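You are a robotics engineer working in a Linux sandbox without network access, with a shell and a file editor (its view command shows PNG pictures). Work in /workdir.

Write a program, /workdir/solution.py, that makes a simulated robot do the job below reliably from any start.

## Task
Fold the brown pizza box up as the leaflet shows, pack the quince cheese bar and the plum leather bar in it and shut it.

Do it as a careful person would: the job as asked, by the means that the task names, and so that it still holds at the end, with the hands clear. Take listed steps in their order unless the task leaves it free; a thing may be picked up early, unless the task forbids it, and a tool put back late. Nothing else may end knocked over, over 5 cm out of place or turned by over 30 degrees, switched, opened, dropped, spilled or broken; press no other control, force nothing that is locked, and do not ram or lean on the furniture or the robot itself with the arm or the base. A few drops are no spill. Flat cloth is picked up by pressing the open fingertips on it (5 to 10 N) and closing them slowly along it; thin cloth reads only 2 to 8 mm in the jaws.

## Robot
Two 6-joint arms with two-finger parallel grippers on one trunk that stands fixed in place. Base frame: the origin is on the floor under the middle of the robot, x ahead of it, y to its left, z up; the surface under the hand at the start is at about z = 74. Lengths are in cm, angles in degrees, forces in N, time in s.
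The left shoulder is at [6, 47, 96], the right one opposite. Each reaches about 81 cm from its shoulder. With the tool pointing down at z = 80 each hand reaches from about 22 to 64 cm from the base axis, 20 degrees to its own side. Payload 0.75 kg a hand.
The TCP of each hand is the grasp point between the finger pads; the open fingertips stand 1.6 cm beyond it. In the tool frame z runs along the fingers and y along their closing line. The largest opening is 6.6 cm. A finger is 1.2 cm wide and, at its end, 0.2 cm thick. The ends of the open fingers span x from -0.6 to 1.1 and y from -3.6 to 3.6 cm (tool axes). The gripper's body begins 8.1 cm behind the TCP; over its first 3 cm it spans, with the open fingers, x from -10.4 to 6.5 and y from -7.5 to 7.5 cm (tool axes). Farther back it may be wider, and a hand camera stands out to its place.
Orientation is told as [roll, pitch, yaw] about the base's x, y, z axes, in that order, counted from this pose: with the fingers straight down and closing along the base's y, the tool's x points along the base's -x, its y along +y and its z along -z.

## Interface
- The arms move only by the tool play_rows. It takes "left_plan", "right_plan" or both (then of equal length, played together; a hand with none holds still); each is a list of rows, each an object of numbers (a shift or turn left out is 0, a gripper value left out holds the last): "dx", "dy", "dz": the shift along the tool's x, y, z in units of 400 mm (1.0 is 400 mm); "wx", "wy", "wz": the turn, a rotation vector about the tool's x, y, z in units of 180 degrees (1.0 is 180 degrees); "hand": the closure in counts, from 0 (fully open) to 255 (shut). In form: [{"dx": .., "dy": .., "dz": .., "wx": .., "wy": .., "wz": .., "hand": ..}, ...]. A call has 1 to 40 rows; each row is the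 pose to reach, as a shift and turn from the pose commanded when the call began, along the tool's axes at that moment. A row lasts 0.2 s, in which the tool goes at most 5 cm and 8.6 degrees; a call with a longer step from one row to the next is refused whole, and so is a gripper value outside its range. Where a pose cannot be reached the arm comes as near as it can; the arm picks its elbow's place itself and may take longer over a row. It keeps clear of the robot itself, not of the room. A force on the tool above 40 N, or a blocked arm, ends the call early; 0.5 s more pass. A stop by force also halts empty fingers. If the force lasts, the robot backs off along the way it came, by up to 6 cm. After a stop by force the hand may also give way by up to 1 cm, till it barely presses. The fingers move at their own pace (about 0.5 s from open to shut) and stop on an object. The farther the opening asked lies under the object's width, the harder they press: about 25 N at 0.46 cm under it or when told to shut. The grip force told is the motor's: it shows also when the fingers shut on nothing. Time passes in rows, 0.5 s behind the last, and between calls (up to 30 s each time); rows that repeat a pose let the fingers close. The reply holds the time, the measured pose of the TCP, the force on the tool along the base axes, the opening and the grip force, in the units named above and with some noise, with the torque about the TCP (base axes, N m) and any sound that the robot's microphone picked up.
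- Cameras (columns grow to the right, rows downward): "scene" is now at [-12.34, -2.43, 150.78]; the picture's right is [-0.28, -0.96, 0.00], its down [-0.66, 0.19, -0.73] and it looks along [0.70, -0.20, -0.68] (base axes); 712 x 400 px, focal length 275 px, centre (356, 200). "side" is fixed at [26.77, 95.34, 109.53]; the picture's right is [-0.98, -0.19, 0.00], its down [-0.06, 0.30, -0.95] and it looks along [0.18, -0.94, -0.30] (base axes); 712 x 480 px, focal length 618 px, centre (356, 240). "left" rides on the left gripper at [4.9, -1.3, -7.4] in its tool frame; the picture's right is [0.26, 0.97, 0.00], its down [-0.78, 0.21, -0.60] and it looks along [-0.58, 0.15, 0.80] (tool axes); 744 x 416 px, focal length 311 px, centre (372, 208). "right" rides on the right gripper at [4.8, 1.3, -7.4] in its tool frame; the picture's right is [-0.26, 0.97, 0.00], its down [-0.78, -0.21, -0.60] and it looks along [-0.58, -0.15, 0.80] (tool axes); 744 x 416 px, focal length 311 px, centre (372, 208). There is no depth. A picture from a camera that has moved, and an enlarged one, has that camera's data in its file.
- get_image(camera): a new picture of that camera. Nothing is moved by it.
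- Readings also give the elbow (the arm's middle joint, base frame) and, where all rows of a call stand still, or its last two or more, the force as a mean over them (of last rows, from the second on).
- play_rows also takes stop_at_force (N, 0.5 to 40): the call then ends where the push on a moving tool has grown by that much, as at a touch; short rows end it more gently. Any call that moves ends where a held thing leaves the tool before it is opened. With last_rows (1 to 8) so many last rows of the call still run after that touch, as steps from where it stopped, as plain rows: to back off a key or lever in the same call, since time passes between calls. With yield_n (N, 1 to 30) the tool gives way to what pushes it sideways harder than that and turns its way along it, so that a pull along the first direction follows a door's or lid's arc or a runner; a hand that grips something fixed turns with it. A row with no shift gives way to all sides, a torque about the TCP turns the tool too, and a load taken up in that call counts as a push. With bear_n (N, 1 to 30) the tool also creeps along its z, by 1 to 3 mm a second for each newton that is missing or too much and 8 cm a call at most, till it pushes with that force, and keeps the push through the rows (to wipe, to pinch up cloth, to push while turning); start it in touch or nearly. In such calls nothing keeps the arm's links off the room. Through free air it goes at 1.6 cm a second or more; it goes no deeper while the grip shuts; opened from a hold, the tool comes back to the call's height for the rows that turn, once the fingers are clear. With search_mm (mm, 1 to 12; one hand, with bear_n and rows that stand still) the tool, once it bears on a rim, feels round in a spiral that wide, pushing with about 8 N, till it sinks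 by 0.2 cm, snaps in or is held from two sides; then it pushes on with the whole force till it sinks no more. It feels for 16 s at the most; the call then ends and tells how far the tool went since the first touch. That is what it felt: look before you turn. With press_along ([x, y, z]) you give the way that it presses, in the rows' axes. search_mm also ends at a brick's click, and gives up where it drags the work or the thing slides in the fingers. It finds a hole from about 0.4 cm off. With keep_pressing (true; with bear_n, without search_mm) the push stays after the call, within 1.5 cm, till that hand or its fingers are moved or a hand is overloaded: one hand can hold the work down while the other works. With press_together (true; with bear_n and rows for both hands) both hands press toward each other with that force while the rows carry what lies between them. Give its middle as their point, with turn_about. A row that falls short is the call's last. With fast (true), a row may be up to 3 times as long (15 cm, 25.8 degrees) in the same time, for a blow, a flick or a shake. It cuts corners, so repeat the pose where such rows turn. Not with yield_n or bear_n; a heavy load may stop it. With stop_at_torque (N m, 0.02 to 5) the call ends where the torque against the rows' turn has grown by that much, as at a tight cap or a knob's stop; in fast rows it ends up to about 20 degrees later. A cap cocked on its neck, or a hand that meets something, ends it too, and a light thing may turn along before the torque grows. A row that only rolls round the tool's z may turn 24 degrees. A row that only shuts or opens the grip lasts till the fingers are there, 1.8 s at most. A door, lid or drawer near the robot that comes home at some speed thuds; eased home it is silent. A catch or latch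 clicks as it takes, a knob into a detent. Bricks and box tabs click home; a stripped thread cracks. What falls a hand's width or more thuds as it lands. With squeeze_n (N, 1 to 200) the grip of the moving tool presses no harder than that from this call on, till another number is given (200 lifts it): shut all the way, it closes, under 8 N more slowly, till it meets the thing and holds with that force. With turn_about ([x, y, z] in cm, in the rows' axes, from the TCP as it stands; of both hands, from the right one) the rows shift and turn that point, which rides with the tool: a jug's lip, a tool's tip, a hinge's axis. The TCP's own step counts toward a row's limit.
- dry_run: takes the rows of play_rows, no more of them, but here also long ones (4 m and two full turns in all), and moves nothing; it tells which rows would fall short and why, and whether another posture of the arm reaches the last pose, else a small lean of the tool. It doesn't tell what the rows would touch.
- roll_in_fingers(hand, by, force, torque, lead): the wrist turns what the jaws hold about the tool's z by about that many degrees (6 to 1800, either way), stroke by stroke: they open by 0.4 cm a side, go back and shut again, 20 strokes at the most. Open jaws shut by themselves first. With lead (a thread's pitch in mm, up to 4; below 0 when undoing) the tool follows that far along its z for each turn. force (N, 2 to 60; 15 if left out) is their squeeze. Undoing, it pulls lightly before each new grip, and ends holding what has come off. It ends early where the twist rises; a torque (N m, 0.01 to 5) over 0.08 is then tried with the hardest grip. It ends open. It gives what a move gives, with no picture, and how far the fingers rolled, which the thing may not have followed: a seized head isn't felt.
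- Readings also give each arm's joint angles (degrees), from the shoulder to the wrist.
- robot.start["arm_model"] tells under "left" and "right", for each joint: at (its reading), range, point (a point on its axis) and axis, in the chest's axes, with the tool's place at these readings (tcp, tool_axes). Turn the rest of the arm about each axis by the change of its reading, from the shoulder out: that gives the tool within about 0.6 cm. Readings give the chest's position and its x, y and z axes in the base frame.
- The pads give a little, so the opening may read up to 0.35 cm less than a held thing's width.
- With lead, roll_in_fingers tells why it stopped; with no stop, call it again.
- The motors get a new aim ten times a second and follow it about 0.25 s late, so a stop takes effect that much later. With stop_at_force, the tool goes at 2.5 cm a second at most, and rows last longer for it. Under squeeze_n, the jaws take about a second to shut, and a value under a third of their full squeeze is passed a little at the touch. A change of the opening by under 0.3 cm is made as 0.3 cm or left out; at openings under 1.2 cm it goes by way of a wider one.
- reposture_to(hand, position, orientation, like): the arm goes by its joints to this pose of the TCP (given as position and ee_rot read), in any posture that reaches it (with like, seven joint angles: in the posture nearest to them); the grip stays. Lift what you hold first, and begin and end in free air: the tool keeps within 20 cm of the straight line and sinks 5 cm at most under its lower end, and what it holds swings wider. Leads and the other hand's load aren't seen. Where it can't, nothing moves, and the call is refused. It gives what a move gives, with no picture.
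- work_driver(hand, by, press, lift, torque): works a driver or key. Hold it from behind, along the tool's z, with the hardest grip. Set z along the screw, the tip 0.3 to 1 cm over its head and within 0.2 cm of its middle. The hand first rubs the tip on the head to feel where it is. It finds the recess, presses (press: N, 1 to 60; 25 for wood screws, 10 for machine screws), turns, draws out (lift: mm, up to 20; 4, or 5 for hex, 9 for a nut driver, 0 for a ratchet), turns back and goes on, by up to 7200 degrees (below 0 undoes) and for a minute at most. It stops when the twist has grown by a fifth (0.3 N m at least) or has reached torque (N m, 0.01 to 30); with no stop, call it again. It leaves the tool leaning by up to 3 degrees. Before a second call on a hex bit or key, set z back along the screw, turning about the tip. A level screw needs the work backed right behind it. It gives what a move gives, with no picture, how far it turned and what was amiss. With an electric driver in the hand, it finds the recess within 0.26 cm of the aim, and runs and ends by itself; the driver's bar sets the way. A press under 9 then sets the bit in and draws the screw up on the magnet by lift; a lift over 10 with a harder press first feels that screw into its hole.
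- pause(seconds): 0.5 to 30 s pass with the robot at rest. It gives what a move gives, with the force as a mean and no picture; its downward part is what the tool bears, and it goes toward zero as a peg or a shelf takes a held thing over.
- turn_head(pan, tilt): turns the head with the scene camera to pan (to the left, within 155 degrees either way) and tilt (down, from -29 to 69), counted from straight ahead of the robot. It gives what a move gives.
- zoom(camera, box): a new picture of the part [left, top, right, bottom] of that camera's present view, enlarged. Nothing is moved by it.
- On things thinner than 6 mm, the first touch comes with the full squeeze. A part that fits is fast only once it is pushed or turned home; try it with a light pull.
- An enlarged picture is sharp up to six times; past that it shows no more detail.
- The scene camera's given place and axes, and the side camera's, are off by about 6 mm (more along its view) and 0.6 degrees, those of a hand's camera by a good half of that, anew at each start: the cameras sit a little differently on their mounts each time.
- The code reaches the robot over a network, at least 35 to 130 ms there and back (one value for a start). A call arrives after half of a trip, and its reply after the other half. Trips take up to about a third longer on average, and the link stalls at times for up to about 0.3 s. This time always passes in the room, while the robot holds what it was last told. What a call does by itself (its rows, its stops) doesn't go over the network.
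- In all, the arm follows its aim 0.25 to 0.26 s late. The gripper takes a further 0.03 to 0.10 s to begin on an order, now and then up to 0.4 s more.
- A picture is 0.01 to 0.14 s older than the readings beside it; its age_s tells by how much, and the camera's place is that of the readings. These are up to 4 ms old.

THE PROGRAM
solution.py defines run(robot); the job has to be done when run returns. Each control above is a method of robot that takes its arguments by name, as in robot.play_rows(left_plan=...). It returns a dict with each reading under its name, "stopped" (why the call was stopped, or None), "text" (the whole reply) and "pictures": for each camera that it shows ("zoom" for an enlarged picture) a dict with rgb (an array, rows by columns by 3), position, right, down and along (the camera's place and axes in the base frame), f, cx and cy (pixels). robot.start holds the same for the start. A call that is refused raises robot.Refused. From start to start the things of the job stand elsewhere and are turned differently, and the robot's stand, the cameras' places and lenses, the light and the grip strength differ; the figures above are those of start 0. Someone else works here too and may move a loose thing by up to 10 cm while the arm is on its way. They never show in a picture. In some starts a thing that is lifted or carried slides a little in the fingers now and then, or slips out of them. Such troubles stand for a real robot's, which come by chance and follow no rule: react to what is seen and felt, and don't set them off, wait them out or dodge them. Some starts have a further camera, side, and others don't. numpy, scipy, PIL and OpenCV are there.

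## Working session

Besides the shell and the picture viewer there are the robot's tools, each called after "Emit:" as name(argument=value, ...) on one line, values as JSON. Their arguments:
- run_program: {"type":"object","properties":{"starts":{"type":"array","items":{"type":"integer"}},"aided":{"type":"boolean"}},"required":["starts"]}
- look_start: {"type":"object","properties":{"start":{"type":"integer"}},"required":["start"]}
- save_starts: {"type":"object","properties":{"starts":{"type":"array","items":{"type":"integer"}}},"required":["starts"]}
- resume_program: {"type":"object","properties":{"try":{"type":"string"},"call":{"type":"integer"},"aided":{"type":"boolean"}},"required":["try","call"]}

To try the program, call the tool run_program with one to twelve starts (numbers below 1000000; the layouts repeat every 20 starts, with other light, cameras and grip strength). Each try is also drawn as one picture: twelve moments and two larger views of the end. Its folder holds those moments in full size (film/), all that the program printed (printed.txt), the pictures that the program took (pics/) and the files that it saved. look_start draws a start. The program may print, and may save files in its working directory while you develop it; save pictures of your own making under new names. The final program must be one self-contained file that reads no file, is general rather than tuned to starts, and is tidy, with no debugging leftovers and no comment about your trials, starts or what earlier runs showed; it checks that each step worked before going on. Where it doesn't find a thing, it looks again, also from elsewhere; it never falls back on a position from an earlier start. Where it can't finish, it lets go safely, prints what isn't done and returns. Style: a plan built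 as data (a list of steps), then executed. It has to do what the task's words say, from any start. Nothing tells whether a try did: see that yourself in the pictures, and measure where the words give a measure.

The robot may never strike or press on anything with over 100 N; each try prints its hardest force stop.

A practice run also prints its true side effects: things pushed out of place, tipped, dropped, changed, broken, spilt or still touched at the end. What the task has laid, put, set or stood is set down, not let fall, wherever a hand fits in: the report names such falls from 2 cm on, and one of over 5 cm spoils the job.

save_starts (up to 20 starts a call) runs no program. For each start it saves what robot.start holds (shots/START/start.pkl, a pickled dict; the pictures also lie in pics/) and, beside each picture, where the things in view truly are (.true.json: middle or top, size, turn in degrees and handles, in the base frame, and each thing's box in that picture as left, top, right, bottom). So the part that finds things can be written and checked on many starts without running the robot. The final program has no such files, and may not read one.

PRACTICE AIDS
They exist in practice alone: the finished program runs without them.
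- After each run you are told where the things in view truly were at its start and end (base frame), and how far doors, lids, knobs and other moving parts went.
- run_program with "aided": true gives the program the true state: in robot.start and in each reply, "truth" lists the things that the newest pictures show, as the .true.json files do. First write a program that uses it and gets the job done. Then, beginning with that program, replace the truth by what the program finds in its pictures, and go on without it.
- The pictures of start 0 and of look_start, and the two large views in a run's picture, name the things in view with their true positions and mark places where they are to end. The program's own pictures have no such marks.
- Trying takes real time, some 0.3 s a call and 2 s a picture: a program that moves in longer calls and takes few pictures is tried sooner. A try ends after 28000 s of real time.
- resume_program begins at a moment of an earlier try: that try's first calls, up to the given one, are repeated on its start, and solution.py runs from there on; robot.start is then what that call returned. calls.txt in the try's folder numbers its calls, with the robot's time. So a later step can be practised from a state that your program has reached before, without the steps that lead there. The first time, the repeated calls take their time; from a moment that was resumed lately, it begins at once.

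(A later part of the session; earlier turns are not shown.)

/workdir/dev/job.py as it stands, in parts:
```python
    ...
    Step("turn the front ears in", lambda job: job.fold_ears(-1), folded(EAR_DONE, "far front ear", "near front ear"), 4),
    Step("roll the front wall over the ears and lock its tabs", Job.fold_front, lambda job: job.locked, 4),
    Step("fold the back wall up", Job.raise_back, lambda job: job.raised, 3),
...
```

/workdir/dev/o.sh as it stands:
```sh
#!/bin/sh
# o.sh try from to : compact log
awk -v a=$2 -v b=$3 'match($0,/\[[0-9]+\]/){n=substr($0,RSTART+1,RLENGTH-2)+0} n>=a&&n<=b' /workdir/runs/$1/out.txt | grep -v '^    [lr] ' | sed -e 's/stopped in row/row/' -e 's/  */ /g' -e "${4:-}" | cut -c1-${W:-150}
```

View /tmp/m.png

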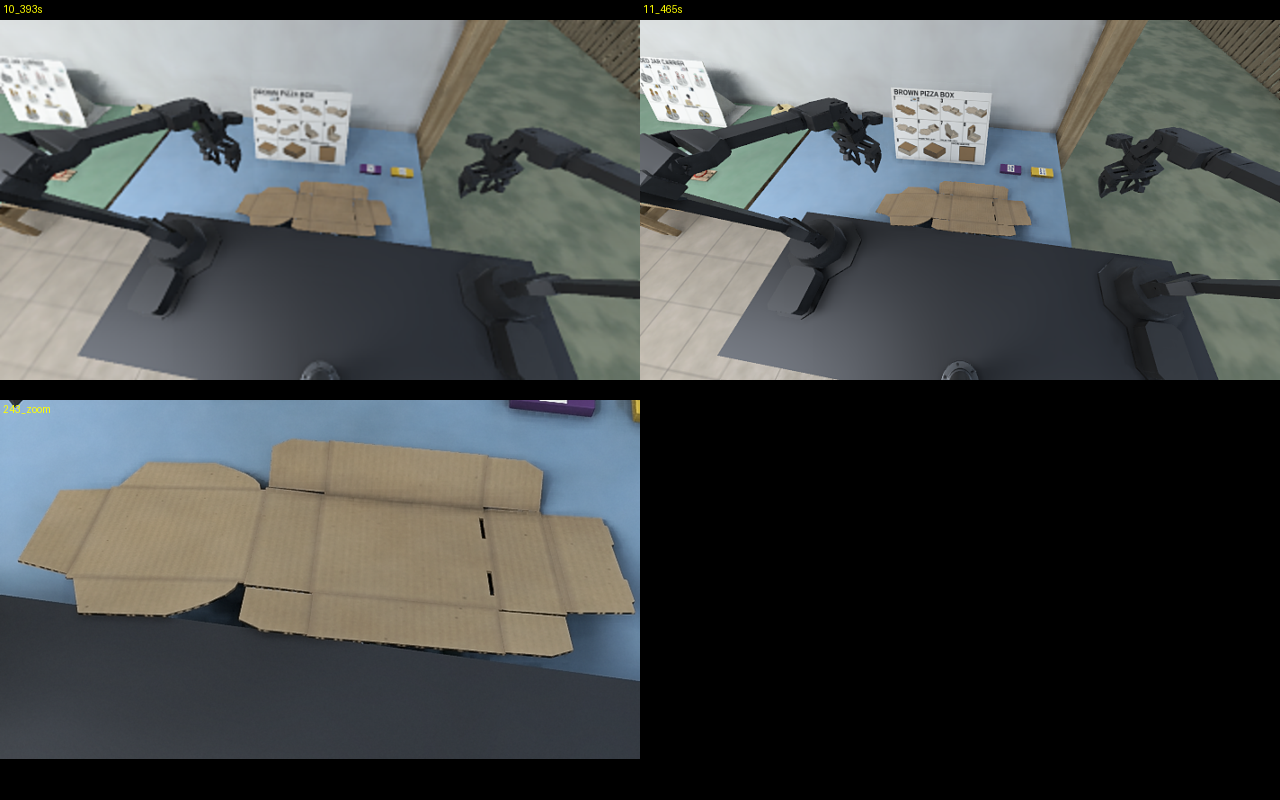

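```bash
cd /workdir && for d in runs/06[5-9]_* runs/07*; do grep -H -E '== .*roll the front|risen|tucked|pinched|rock|click' $d/out.txt 2>/dev/null | sed -e 's/runs.//' -e 's/.out.txt:/ /' -e 's/roll the front wall over the ears and lock its tabs//' -e 's/  */ /g' -e 's/ [FN]BE=[0-9]*//g' | cut -c1-150 | head -9; done
```

```text
066_start0 == [454] t=846 | FFE=94 FaS=86 IW=15 NFE=92 NS=88 @35.4,1.1 -1 t0
066_start0 [466] risen r:e 0.3,0.2,0.3 F -5,-7,11 o2.67 | FFE=96 FaS=86 FW=80 IW=44 NFE=92 NS=88 WT=62 @35.4,1.3 -1 t0
066_start0 [470] tucked r:e 0.1,0.3,0.3 F -8,-9,6 o3.38 | FFE=90 FaS=90 FW=89 IW=48 NFE=90 NS=90 WT=96 @35.4,1.3 -1 t0
066_start0 [471] pinched r:e 0.0,0.3,0.2 F 5,8,-7 o1.96 | FFE=90 FaS=90 FW=89 IW=70 NFE=90 NS=90 WT=93 @35.3,0.8 -1 t0
066_start0 [472] rock 0 r:e 0.0,0.2,0.2 F -7,-11,12 o1.98 | FFE=90 FaS=90 FW=89 IW=70 NFE=90 NS=90 WT=92 @35.3,0.7 -1 t0
066_start0 [473] rock -5 r:e 0.0,0.3,0.1 F -8,-12,12 o2.07 | FFE=90 FaS=89 FW=90 IW=76 NFE=90 NS=90 WT=87 @35.3,0.7 -1 t0
066_start0 [474] rock -10 r:e 0.1,0.3,0.1 F -7,-12,10 o2.22 | FFE=92 FaS=89 FW=90 IW=77 NFE=92 NS=90 WT=86 @35.4,0.8 -1 t0
066_start0 [476] pinched r:e 0.1,0.2,0.3 F 9,10,2 o1.26 | FFE=90 FaS=88 FW=89 IW=101 NFE=90 NS=88 WT=72 @35.4,1.0 -1 t0
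066_start0 [477] rock 0 r:e 0.1,0.2,0.3 F -7,-9,20 o1.23 | FFE=91 FaS=88 FW=90 IW=103 NFE=90 NS=88 WT=70 @35.4,1.0 -1 t0
066_start10 == [433] t=787 | FFE=93 FaS=87 IW=12 NFE=92 NS=85 @36.7,1.1 3 t0
066_start10 [444] risen r:e 0.3,-0.3,0.3 F -7,-6,9 o2.56 | FFE=93 FaS=87 FW=77 IW=32 NFE=92 NS=86 WT=72 @36.7,1.4 3 t0
066_start3 == [494] t=916 | FFE=93 FaS=87 IW=14 NFE=92 NS=88 @35.7,1.4 1 t0
066_start3 [506] risen r:e 0.3,0.1,0.2 F -7,-8,9 o2.44 | FFE=94 FaS=88 FW=81 IW=34 NFE=92 NS=88 WT=72 @35.6,1.6 1 t0
066_start3 [510] tucked r:e 0.2,0.2,0.2 F -5,-8,6 o3.17 | FFE=90 FaS=90 FW=89 IW=50 NFE=90 NS=90 WT=97 @35.6,1.6 1 t0
066_start3 [511] pinched r:e -0.0,0.4,0.1 F 8,11,-0 o2.0 | FFE=90 FaS=90 FW=89 IW=67 NFE=90 NS=90 WT=94 @35.4,1.1 1 t0
066_start3 [512] rock 0 r:e -0.0,0.3,0.1 F -8,-11,12 o2.02 | FFE=90 FaS=90 FW=89 IW=68 NFE=90 NS=90 WT=94 @35.4,1.0 1 t0
066_start3 [513] rock -5 r:e -0.0,0.4,0.0 F -8,-12,10 o2.09 | FFE=90 FaS=89 FW=90 IW=75 NFE=90 NS=89 WT=88 @35.4,1.0 1 t0
066_start3 [514] rock -10 r:e 0.1,0.2,-0.1 F -1,-4,9 o1.01 | FFE=90 FaS=89 FW=90 IW=110 NFE=90 NS=89 WT=70 @35.5,1.6 1 t0
066_start3 [516] pinched r:e 0.1,0.3,0.1 F 9,12,-1 o1.17 | FFE=90 FaS=89 FW=90 IW=104 NFE=90 NS=89 WT=71 @35.4,1.4 1 t0
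066_start3 [517] rock 0 r:e 0.1,-0.0,-0.1 F -7,-10,19 o0.83 | FFE=90 FaS=89 FW=90 IW=105 NFE=90 NS=89 WT=75 @35.4,1.2 1 t0
067_start10 == [433] t=787 | FFE=93 IW=12 NFE=92 @36.7,1.1 3 t0
067_start10 [454] pinched r:e 0.0,0.2,0.4 F -7,-8,7 o0.87 | FFE=90 FaS=88 FW=90 IW=112 NFE=90 NS=88 WT=68 @36.4,1.3 2 t0
067_start10 [455] rock up r:e 0.1,0.2,0.4 F -7,-9,6 o0.83 | FFE=90 FaS=88 FW=90 IW=117 NFE=90 NS=88 WT=62 @36.6,1.3 2 t2
067_start10 [456] rock -3 r:e 0.1,0.3,0.4 F -6,-8,15 o0.85 | FFE=90 FaS=88 FW=90 IW=116 NFE=90 NS=88 WT=63 @36.6,1.3 2 t0
067_start10 [457] rock -9 r:e 0.2,0.2,0.4 F -6,-9,17 o0.94 | FFE=90 FaS=88 FW=90 IW=116 NFE=90 NS=88 WT=64 @36.6,1.3 2 t0
067_start10 [458] rock up r:e 0.2,0.1,0.3 F -8,-10,5 o0.83 | FFE=90 FaS=88 FW=90 IW=118 NFE=90 NS=88 WT=61 @36.7,1.2 2 t3
067_start10 [459] rock -3 r:e 0.2,0.1,0.3 F -7,-9,19 o0.85 | FFE=90 FaS=88 FW=90 IW=118 NFE=90 NS=88 WT=62 @36.7,1.2 2 t0
067_start10 [460] rock -9 r:e 0.2,0.0,0.2 F -7,-12,18 o0.96 | FFE=90 FaS=88 FW=90 IW=117 NFE=90 NS=88 WT=63 @36.7,1.2 2 t0
067_start10 [461] rock up r:e 0.1,-0.0,0.2 F -8,-10,5 o0.83 | FFE=90 FaS=88 FW=90 IW=118 NFE=90 NS=88 WT=62 @36.7,1.1 1 t2
068_start10 == [433] t=787 | FFE=93 IW=12 NFE=92 @36.7,1.1 3 t0
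068_start10 [455] pinched r:e 0.1,0.8,0.7 F -1,-2,6 o2.18 | FFE=90 FaS=90 FW=89 IW=64 NFE=90 NS=90 WT=96 @36.7,1.3 2 t0
068_start10 [456] rock up r:e 0.2,0.4,0.7 F -9,-10,9 o1.22 | FFE=90 FaS=89 FW=90 IW=103 NFE=90 NS=89 WT=71 @36.8,1.3 2 t0
068_start10 [457] rock -3 r:e 0.2,0.4,0.7 F -10,-12,8 o1.25 | FFE=90 FaS=88 FW=90 IW=104 NFE=90 NS=88 WT=70 @36.8,1.3 2 t0
068_start10 [458] rock -9 r:e 0.3,0.4,0.6 F -8,-12,5 o1.35 | FFE=91 FaS=88 FW=90 IW=105 NFE=91 NS=88 WT=69 @36.8,1.3 2 t0
068_start10 [459] rock up r:e 0.3,0.3,0.5 F -9,-9,5 o0.85 | FFE=90 FaS=88 FW=90 IW=110 NFE=90 NS=88 WT=70 @36.9,1.4 2 t3
068_start10 [460] rock -3 r:e 0.3,0.3,0.5 F -6,-8,19 o0.86 | FFE=90 FaS=88 FW=90 IW=106 NFE=90 NS=88 WT=74 @36.9,1.4 2 t0
068_start10 [461] TEXT None heard: click, click
068_start10 [461] rock -9 r:e 0.3,0.3,0.4 F -6,-11,21 o0.94 | FFE=90 FaS=89 FW=90 IW=101 NFE=90 NS=89 WT=80 @36.9,1.4 2 t0
070_start0 == [403] t=767 | FFE=92 FaS=89 IW=14 NFE=93 NS=88 @35.5,0.7 -1 t0
070_start0 [414] risen r:e 0.2,0.0,0.5 F -7,-6,13 o2.11 | FFE=92 FaS=89 FW=86 IW=39 NFE=93 NS=88 WT=57 @35.5,0.8 -1 t0
070_start0 [418] tucked r:e 0.0,0.2,0.3 F -8,-9,5 o3.47 | FFE=90 FaS=90 FW=89 IW=46 NFE=90 NS=90 WT=96 @35.5,0.8 -1 t0
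070_start0 [419] pinched r:e -0.1,0.7,0.7 F -7,-8,6 o2.18 | FFE=90 FaS=90 FW=89 IW=65 NFE=90 NS=90 WT=96 @35.4,0.8 -2 t0
070_start0 [420] rock up r:e 0.1,0.4,0.7 F -8,-12,11 o1.09 | FFE=90 FaS=90 FW=90 IW=106 NFE=90 NS=90 WT=70 @35.6,0.9 -1 t0
070_start0 [421] rock -3 r:e 0.1,0.3,0.6 F -5,-10,19 o0.9 | FFE=90 FaS=90 FW=90 IW=109 NFE=90 NS=90 WT=71 @35.6,1.0 -1 t0
070_start0 [422] TEXT None heard: click, click
070_start0 [422] rock -9 r:e 0.1,0.2,0.6 F -9,-13,20 o0.97 | FFE=90 FaS=90 FW=90 IW=101 NFE=90 NS=90 WT=80 @35.6,1.0 -1 t0
070_start10 == [420] t=756 | FFE=93 FaS=83 IW=11 NFE=92 NS=86 @36.0,1.5 2 t0
070_start10 [432] risen r:e 0.6,0.2,0.4 F -5,-6,14 o2.22 | FFE=95 FaS=83 FW=86 IW=34 NFE=92 NS=86 WT=60 @36.0,1.7 2 t0
070_start12 == [433] t=842 | FFE=93 FaS=84 IW=14 NFE=93 NS=88 @36.0,0.9 0 t0
070_start12 [445] risen r:e 0.4,0.3,0.4 F -6,-6,12 o2.13 | FFE=93 FaS=84 FW=88 IW=38 NFE=93 NS=88 WT=61 @35.9,1.1 1 t0
070_start12 [449] tucked r:e 0.2,0.3,0.1 F -6,-8,4 o3.38 | FFE=90 FaS=89 FW=88 IW=59 NFE=90 NS=89 WT=89 @36.2,1.4 0 t0
070_start12 [450] pinched r:e 0.3,0.4,0.3 F 1,0,5 o0.86 | FFE=90 FaS=88 FW=90 IW=111 NFE=90 NS=89 WT=69 @36.3,1.3 0 t0
070_start12 [451] rock up r:e 0.3,0.3,0.3 F -7,-10,6 o0.82 | FFE=90 FaS=88 FW=90 IW=115 NFE=90 NS=89 WT=65 @36.4,1.3 0 t3
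070_start12 [452] rock -3 r:e 0.3,0.4,0.3 F -5,-7,17 o0.82 | FFE=90 FaS=88 FW=90 IW=112 NFE=90 NS=89 WT=68 @36.4,1.3 0 t0
070_start12 [453] rock -9 r:e 0.3,0.3,0.2 F -7,-13,16 o0.93 | FFE=90 FaS=88 FW=90 IW=104 NFE=90 NS=89 WT=76 @36.4,1.3 0 t0
070_start12 [454] rock up r:e 0.4,0.3,0.3 F -8,-10,5 o0.82 | FFE=90 FaS=88 FW=90 IW=112 NFE=90 NS=88 WT=69 @36.4,1.3 0 t3
070_start12 [455] rock -3 r:e 0.4,0.4,0.2 F -4,-8,20 o0.84 | FFE=90 FaS=88 FW=90 IW=108 NFE=90 NS=88 WT=72 @36.5,1.3 0 t0
070_start18 == [411] t=760 | FFE=93 FaS=85 IW=14 NFE=92 NS=86 @36.0,0.5 2 t0
070_start18 [423] risen r:e 0.2,0.1,0.2 F -5,-5,10 o2.15 | FFE=94 FaS=86 FW=88 IW=39 NFE=92 NS=86 WT=65 @36.0,0.7 2 t0
070_start18 [427] tucked r:e 0.0,0.1,0.1 F -8,-10,5 o3.21 | FFE=90 FaS=90 FW=89 IW=51 NFE=90 NS=90 WT=96 @36.0,0.8 2 t0
070_start18 [428] pinched r:e -0.2,0.9,0.5 F -8,-10,7 o2.22 | FFE=90 FaS=90 FW=89 IW=66 NFE=90 NS=90 WT=95 @35.8,0.9 2 t0
070_start18 [429] rock up r:e 0.0,0.5,0.5 F -8,-10,10 o0.84 | BW=-3 FFE=90 FaS=89 FW=90 IW=104 NFE=90 NS=89 WT=77 @35.9,1.2 3 t3
070_start18 [430] TEXT None heard: click, click
070_start18 [430] rock -3 r:e 0.0,0.6,0.5 F -5,-7,17 o0.84 | FFE=90 FaS=89 FW=90 IW=101 NFE=90 NS=89 WT=80 @35.9,1.2 3 t0
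070_start5 == [419] t=784 | FFE=92 FaS=86 IW=14 NFE=92 NS=88 @35.0,0.9 -1 t0
070_start5 [431] risen r:e 0.4,-0.1,0.4 F -3,-4,11 o2.05 | FFE=92 FaS=86 FW=85 IW=37 NFE=92 NS=88 WT=67 @34.9,1.0 -1 t0
070_start5 [435] tucked r:e 0.4,0.1,0.3 F -7,-10,6 o3.17 | FFE=90 FaS=90 FW=89 IW=50 NFE=90 NS=90 WT=97 @34.9,1.1 -1 t0
070_start5 [436] pinched r:e 0.2,0.8,0.8 F -7,-9,6 o2.18 | FFE=90 FaS=90 FW=89 IW=65 NFE=90 NS=90 WT=96 @34.8,1.1 -1 t0
070_start5 [437] rock up r:e 0.3,0.4,0.8 F -7,-11,9 o1.01 | FFE=90 FaS=89 FW=90 IW=107 NFE=90 NS=90 WT=70 @34.9,1.2 -1 t0
070_start5 [438] rock -3 r:e 0.3,0.3,0.7 F -9,-11,19 o0.85 | FFE=90 FaS=89 FW=90 IW=102 NFE=90 NS=90 WT=78 @34.9,1.2 -1 t0
070_start5 [439] TEXT None heard: click, click
070_start5 [439] rock -9 r:e 0.3,0.3,0.7 F -9,-14,19 o0.96 | FFE=90 FaS=89 FW=90 IW=100 NFE=90 NS=90 WT=80 @34.9,1.2 -1 t0
070_start7 == [419] t=754 | FFE=93 FaS=86 IW=14 NFE=92 NS=86 @35.6,1.1 2 t0
070_start7 [432] risen r:e 0.5,-0.1,0.4 F -6,-7,12 o2.09 | FFE=93 FaS=86 FW=84 IW=38 NFE=92 NS=86 WT=64 @35.6,1.2 2 t0
070_start7 [436] tucked r:e 0.5,0.1,0.3 F -6,-9,6 o3.24 | FFE=90 FaS=89 FW=88 IW=60 NFE=90 NS=89 WT=87 @35.5,1.3 2 t0
070_start7 [437] pinched r:e 0.4,0.4,0.5 F -7,-11,6 o0.86 | FFE=90 FaS=88 FW=90 IW=108 NFE=90 NS=88 WT=72 @35.5,1.4 2 t0
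070_start7 [438] rock up r:e 0.4,0.2,0.5 F -6,-9,7 o0.83 | FFE=90 FaS=88 FW=90 IW=111 NFE=90 NS=88 WT=69 @35.6,1.4 1 t3
070_start7 [439] rock -3 r:e 0.4,0.3,0.5 F -5,-6,17 o0.83 | FFE=90 FaS=88 FW=90 IW=108 NFE=90 NS=88 WT=73 @35.6,1.4 1 t0
070_start7 [440] rock -9 r:e 0.4,0.3,0.4 F -7,-12,17 o0.94 | FFE=90 FaS=89 FW=90 IW=103 NFE=90 NS=89 WT=78 @35.6,1.4 1 t0
070_start7 [441] rock up r:e 0.4,0.2,0.5 F -7,-10,6 o0.83 | FFE=90 FaS=88 FW=90 IW=110 NFE=90 NS=88 WT=70 @35.6,1.3 1 t3
070_start7 [442] rock -3 r:e 0.5,0.3,0.4 F -6,-10,20 o0.83 | FFE=90 FaS=89 FW=90 IW=107 NFE=90 NS=89 WT=73 @35.6,1.3 1 t0
074_start2 == [426] t=778 | FFE=92 FaS=88 IW=15 NFE=92 NS=87 @36.7,0.2 2 t0
074_start2 [437] risen r:e 0.2,-0.1,0.2 F -4,-4,11 o2.05 | FFE=92 FaS=88 FW=85 IW=38 NFE=92 NS=87 WT=69 @36.6,0.4 2 t0
074_start2 [441] tucked r:e 0.0,0.1,0.2 F -6,-8,6 o3.29 | FFE=90 FaS=90 FW=89 IW=49 NFE=90 NS=90 WT=97 @36.6,0.4 2 t0
074_start2 [442] pinched r:e -0.2,0.7,0.6 F -2,-2,6 o2.13 | FFE=90 FaS=90 FW=90 IW=72 NFE=90 NS=89 WT=90 @36.5,0.4 1 t0
074_start2 [443] rock up r:e -0.0,0.4,0.5 F -6,-9,8 o0.84 | FFE=90 FaS=89 FW=90 IW=105 NFE=90 NS=89 WT=75 @36.7,0.8 1 t3
074_start2 [444] rock -3 r:e -0.0,0.5,0.5 F -4,-5,16 o0.84 | FFE=90 FaS=89 FW=90 IW=102 NFE=90 NS=89 WT=78 @36.7,0.8 1 t0
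074_start2 [445] TEXT None heard: click, click
074_start2 [445] rock -9 r:e -0.0,0.5,0.5 F -7,-10,18 o0.95 | FFE=90 FaS=89 FW=90 IW=100 NFE=90 NS=89 WT=80 @36.7,0.8 1 t0
074_start4 == [450] t=814 | FFE=92 FaS=88 IW=14 NFE=93 NS=88 @36.7,0.4 1 t0
074_start4 [463] risen r:e 0.4,0.3,0.9 F -6,-5,15 o1.97 | FFE=92 FaS=88 FW=87 IW=38 NFE=93 NS=88 WT=48 @36.6,0.7 1 t0
074_start4 == [473] t=855 | FFE=92 FaS=88 FW=51 IW=19 NFE=93 NS=88 WT=27 @36.9,4.9 1 t0
074_start4 == [483] t=874 | FFE=92 FaS=88 FW=48 IW=19 NFE=92 NS=88 WT=27 @36.9,6.4 1 t0
074_start4 == [493] t=891 | FFE=92 FaS=88 FW=39 IW=19 NFE=92 NS=88 WT=27 @36.9,9.1 1 t0
074_start4 [514] risen r:e -0.3,-0.7,-0.8 F -8,-9,3 o1.9 | FFE=105 FaS=85 FW=7 IW=44 NFE=105 NS=85 WT=135 @35.5,0.5 2 t0
074_start4 [518] tucked r:e -0.1,-0.3,-0.1 F -7,-11,2 o3.2 | FFE=105 FaS=85 FW=7 IW=44 NFE=105 NS=85 WT=134 @35.5,0.5 2 t0
074_start4 [519] pinched r:e 0.1,-0.0,0.1 F -8,-11,2 o0.0 | FFE=105 FaS=85 FW=7 IW=44 NFE=105 NS=85 WT=134 @35.5,0.5 2 t0
074_start4 [520] rock up r:e -0.0,0.0,0.0 F -9,-11,4 o0.0 | FFE=105 FaS=85 FW=7 IW=44 NFE=105 NS=85 WT=134 @35.5,0.5 2 t0
```

```bash
cd /workdir && cat dev/x1.py; cat dev/mock.py | cut -c1-220; W=170 sh dev/o.sh 070_start10 430 450
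```

```text
def snap(job,tag):
    job.zoom(np.array([job.at(0,-2,12)]),26); show(job.hands,tag,'left','right')
def prise(self, name, crease, inward, slant):
    h = self.hands
    press, bite, fold, leave = self.approach(name, prise_stages(crease, inward, slant, -1.5))
    h.move(name, *press, pace=0.3)
    h.move(name, *bite, squeeze_n=20); snap(self,'bite')
    for k in range(0,len(fold),16): h.move(name, *fold[k:k+16], spin=3, jolts=2); snap(self,'fold')
    for k in (slice(0,6),slice(6,7),slice(7,8),slice(8,9)): h.move(name, *leave[k], jolts=1); snap(self,'leave')
    raise SystemExit
Job.prise=prise
_crush=Job.crush; _mv=Hands.move
def crush(self,name,*a):
    def mv(h,n,*way,**k):
        if len(way)>6 and not k:
            for i in range(0,len(way),4): _mv(h,n,*way[i:i+4]); snap(self,'unload')
        else: _mv(h,n,*way,**k)
    Hands.move=mv; _crush(self,name,*a); self.lift('left'); snap(self,'lifted'); h=self.hands
    h.play({n: h.straight(n, [(h.goal(n)[0] * (1, 1, 0) + Z * 83, None, None)]) for n in PARK}); snap(self,'up'); self.park(); snap(self,'parked'); raise SystemExit
Job.crush=crush
"""Runs solution.py against a kinematic stand-in, to catch reach errors and typos."""
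import sys,os,pickle,numpy as np,io,contextlib
G={}; exec(compile(open('/workdir/solution.py').read(),'solution.py','exec'),G)
from scipy.spatial.transform import Rotation as Ro
os.chdir('/workdir/tmp')
from scipy.spatial import cKDTree
def box(x0,x1,y0,y1,z0,z1,d=1.2):
    return np.stack(np.meshgrid(*[np.linspace(a,b,max(2,int((b-a)/d)+2)) for a,b in((x0,x1),(y0,y1),(z0,z1))]),-1).reshape(-1,3)
HULL=np.concatenate([box(-3.4,1.1,-7.5,7.5,-12.7,-9.7),box(-10.8,-6,-2.1,2.1,-16,-12.6),box(4.2,6.1,-2.2,2.2,-11,-9),box(-2.5,2.5,-2.5,2.5,-23,-12)])+G['TIP']
def hull(p,R,w):
    f=np.array([(x*(0.5+0.27*d),s*(w/2+k*d),-d) for s in(1,-1) for x in(1,-1) for k in(0.09,0.42) for d in np.arange(0,9,0.7)])+G['TIP']
    return p+np.r_[HULL,f]@R.T
class Mock:
    class Refused(Exception): pass
    def __init__(s):
        s.start=pickle.load(open(f'/workdir/shots/{S}/start.pkl','rb')); s.r=dict(s.start,text='',stopped=None); s.arms={n:G['Arm'](n) for n in('left','right')}; s.cmd={}
        for n in s.arms: s.cmd[n]=(np.array(s.r[n+'_position']),Ro.from_euler('xyz',s.r[n+'_ee_rot'],degrees=True).as_matrix()@G['DOWN'])
    def put(s,n):
        a=s.arms[n]; q=a.inverse(*s.cmd[n],np.delete(s.r[n+'_joint angles'],2))
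        if G['margin'](q)<0: print('MOCK:',STEP[0],'command out of reach',n,s.cmd[n][0]); return
        q=q+G['DROOP']*a.load(q); p,R=a.forward(q)
        s.r[n+'_position']=list(p); s.r[n+'_ee_rot']=list(Ro.from_matrix(R@G['DOWN'].T).as_euler('xyz',degrees=True)); s.r[n+'_joint angles']=list(np.insert(q,2,0))
    def play_rows(s,**k):
        s.n=getattr(s,'n',0)+1; worst=99
        for n in s.arms:
            o='left' if n=='right' else 'right'; tree=cKDTree(hull(*s.cmd[o],s.r[o+'_opening']))
            if n+'_plan' in k:
                p0,R0=s.cmd[n]; pp,RR=p0,R0; assert len(k[n+'_plan'])<=40
                for r in k[n+'_plan']:
                    p=p0+R0@np.array([r.get(a,0) for a in('dx','dy','dz')])*40; R=R0@Ro.from_rotvec(np.array([r.get(a,0) for a in('wx','wy','wz')])*np.pi).as_matrix()
                    d,w=np.linalg.norm(p-pp),np.degrees(Ro.from_matrix(RR.T@R).magnitude())
                    if d>5 or w>8.6: print('MOCK: row too long',n,d,w,p)
                    pp,RR=p,R; s.cmd[n]=(p,R); s.put(n)
                    if 'hand' in r: s.r[n+'_opening']=round(6.6*(1-r['hand']/255),2)
                    b=p+np.array([(a,b,-9.6) for a,b in((-10.4,0),(6.5,0),(0,7.5),(0,-7.5))])@R.T
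                    if b[:,2].min()<74.5 or (b[:,0]+.4*np.maximum(0,b[:,2]-83)).min()<17.8: print('MOCK:',STEP[0],'body low/near',n,p.round(1),b.min(0).round(1))
                    if o+'_plan' not in k and np.linalg.norm(p-s.cmd[o][0])<30: worst=min(worst,tree.query(hull(p,R,s.r[n+'_opening']))[0].min())
                    if JOB and JOB[0].room is not None and G['on_map'](JOB[0].room,b-0.2*(b[:,2:]-74)*G['X']).min()<-0.5: print('MOCK:',STEP[0],'leaflet',n,p.round(1))
                    if abs(s.r[n+'_joint angles'][5])<8: print('MOCK:',STEP[0],'wrist straight',n,p.round(1))
        if worst<1.5: print(f'MOCK: {STEP[0]} hands {worst:.1f} apart in play {s.n}')
        return dict(s.r)
    def reposture_to(s,hand,position,orientation,like):
        s.cmd[hand]=(np.array(position),Ro.from_euler('xyz',orientation,degrees=True).as_matrix()@G['DOWN']); s.r[hand+'_joint angles']=like; s.put(hand); return dict(s.r)
    def get_image(s,camera): return dict(s.r,pictures={camera:s.start['pictures'].get(camera,s.start['pictures']['scene'])})
    def zoom(s,camera,box): return dict(s.r,pictures={'zoom':s.start['pictures'].get(camera,s.start['pictures']['scene'])})
    def pause(s,**k): return dict(s.r)
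    turn_head=pause
G['MOCK']=True; STEP=['']; JOB=[]; Job=G['Job']; vec=G['vec']; rng=np.random.default_rng(int(os.environ.get('SEED',0))); JIT=float(os.environ.get('JIT',0))
class Any(float):
    def __sub__(s,o): return s
    __add__=__sub__
    def __abs__(s): return 0.0
    def __lt__(s,o): return True
    __gt__=__lt__
G['Hands'].opening=lambda h,n:Any(1)
def mark(job,step): STEP[0]=step.what[:22]; JOB[:]=[job]
G['mark']=mark
def find_box(job):
    import json,glob
    T={}
    for f in glob.glob(f'/workdir/shots/{S}/pics/*.true.json'):
        for t in json.load(open(f))['things']: T[t['name']]=t
    for n in G['PARK']: job.hands.reposture(n,*G['PARK'][n])
    job.scene=job.hands.picture('scene'); b=T['brown pizza box']; job.pose=vec(*b['centre'][:2],b['yaw']); FB(job); SV(job)
    w=job.scene['rgb'].astype(float); P=G['ground'](G['MAP_FROM'],G['MAP_CELL'],G['MAP_SIZE']); br=G['sample'](G['brightness'](w),G['project'](job.scene,P))
    import cv2
    white=(br>0.75*np.percentile(br[job.room<0],95))&(job.room<0)&(P[...,0]>45); white=cv2.morphologyEx(white.astype(np.uint8),cv2.MORPH_OPEN,np.ones((4,4),np.uint8))
    hull=cv2.fillConvexPoly(white*0,cv2.convexHull(cv2.findNonZero(white)),1)>0; job.room=G['distance_to'](hull)-G['distance_to'](~hull)
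    job.table|=(P[...,0]>50)&(P[...,0]<72)&~hull&job.table[60][None]
FB=Job.find_bars; SV=Job.survey; Job.find_bars=lambda job:job.scene; Job.confirm=lambda job:None; G['fit_box']=lambda v,p,a,*r:(p,a,99); G['note_look']=G['note_seen']=G['note_bar']=lambda *a:None
def calibrate(job):
    for n in job.hands.arms:
        for p in job.viewpoints(n,10): job.hands.swing(**{n:p})
        job.park(n)
    job.calibrated=True
G['PLAN'][0]=G['PLAN'][0]._replace(act=find_box); G['PLAN'][1]=G['PLAN'][1]._replace(act=calibrate)
G['search_bar0']=G['search_bar']; G['search_bar']=lambda v,n,m,r,c:(m,1) if r<20 else G['search_bar0'](v,n,m,r,c)
def wrap(name,after):
    f=getattr(Job,name)
    def g(job,*a): f(job,*a); after(job,*a)
    setattr(Job,name,g)
def carried(job,n,t,c): job.bars[n]=t; print('INFO',n[0],t.round(0))
wrap('carry',carried); wrap('seat_tabs',lambda job:setattr(job,'locked',True))
def jit(job,t): job.pose=t+JIT*[l for p,l in G['STATIONS'].values() if (p==t).all() or 1 and np.allclose(p,t)][0]*rng.choice([-.98,.98],3)
wrap('drag',jit); wrap('shift',jit)
Job.look=lambda job:job.unsure.clear()
for S in map(int,sys.argv[1:] or [0]):
    buf=io.StringIO(); JOB.clear()
    try:
        with contextlib.redirect_stdout(buf): m=Mock(); G['_run'](m)
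    except BaseException as e:
        import traceback; print('\n'.join([l[:200] for l in traceback.format_exc().split('\n') if '~~' not in l and '^^' not in l][-8:]))
    L=buf.getvalue().split('\n'); seen=set(); M=[]
    for l in L:
        if l.startswith(('MOCK','Could','Not done')) and l[:36] not in seen: seen.add(l[:36]); M.append('   '+l[:130])
    print(S,'plays',m.n,*[l[5:] for l in L if l.startswith('INFO')][:-2],'ok' if 'packed and shut' in L[-2] else 'FAILED'); print(*M[:8],sep='\n',end='\n' if M else '')
 [432] risen r:e 0.6,0.2,0.4 F -5,-6,14 o2.22 | FBE=93 FFE=95 FaS=83 FW=86 IW=34 NBE=93 NFE=92 NS=86 WT=60 @36.0,1.7 2 t0
 [436] TEXT row 15 (right hand): the force on the tool passed its limit at 40 N (the readings are fro
 [436] at stop r:e 1.5,1.1,3.6 F 7,8,3 o3.42 | FBE=93 FFE=100 FaS=86 FW=91 IW=32 NBE=93 NFE=105 NS=86 WT=64 @36.9,3.6 1 t0
Could not roll the front wall over the ears and lock its tabs at this go: row 15 (right hand): the force on the tool passed its limit at 40 N (the readings are from after
 [441] look 36.9,7.9,1.9 err 0.1,0.0,0.2 mis 0.000 FW=49 WT=93(35) IW=88(17)
 [442] look 36.9,7.9,1.9 err 0.1,0.0,0.2 mis 0.000 FW=49 WT=93(35) IW=88(17)
Not done: roll the front wall over the ears and lock its tabs; fold the back wall up; fold the near wing; fold the far wing; fold the flap; pack the quince cheese bar; pa
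```

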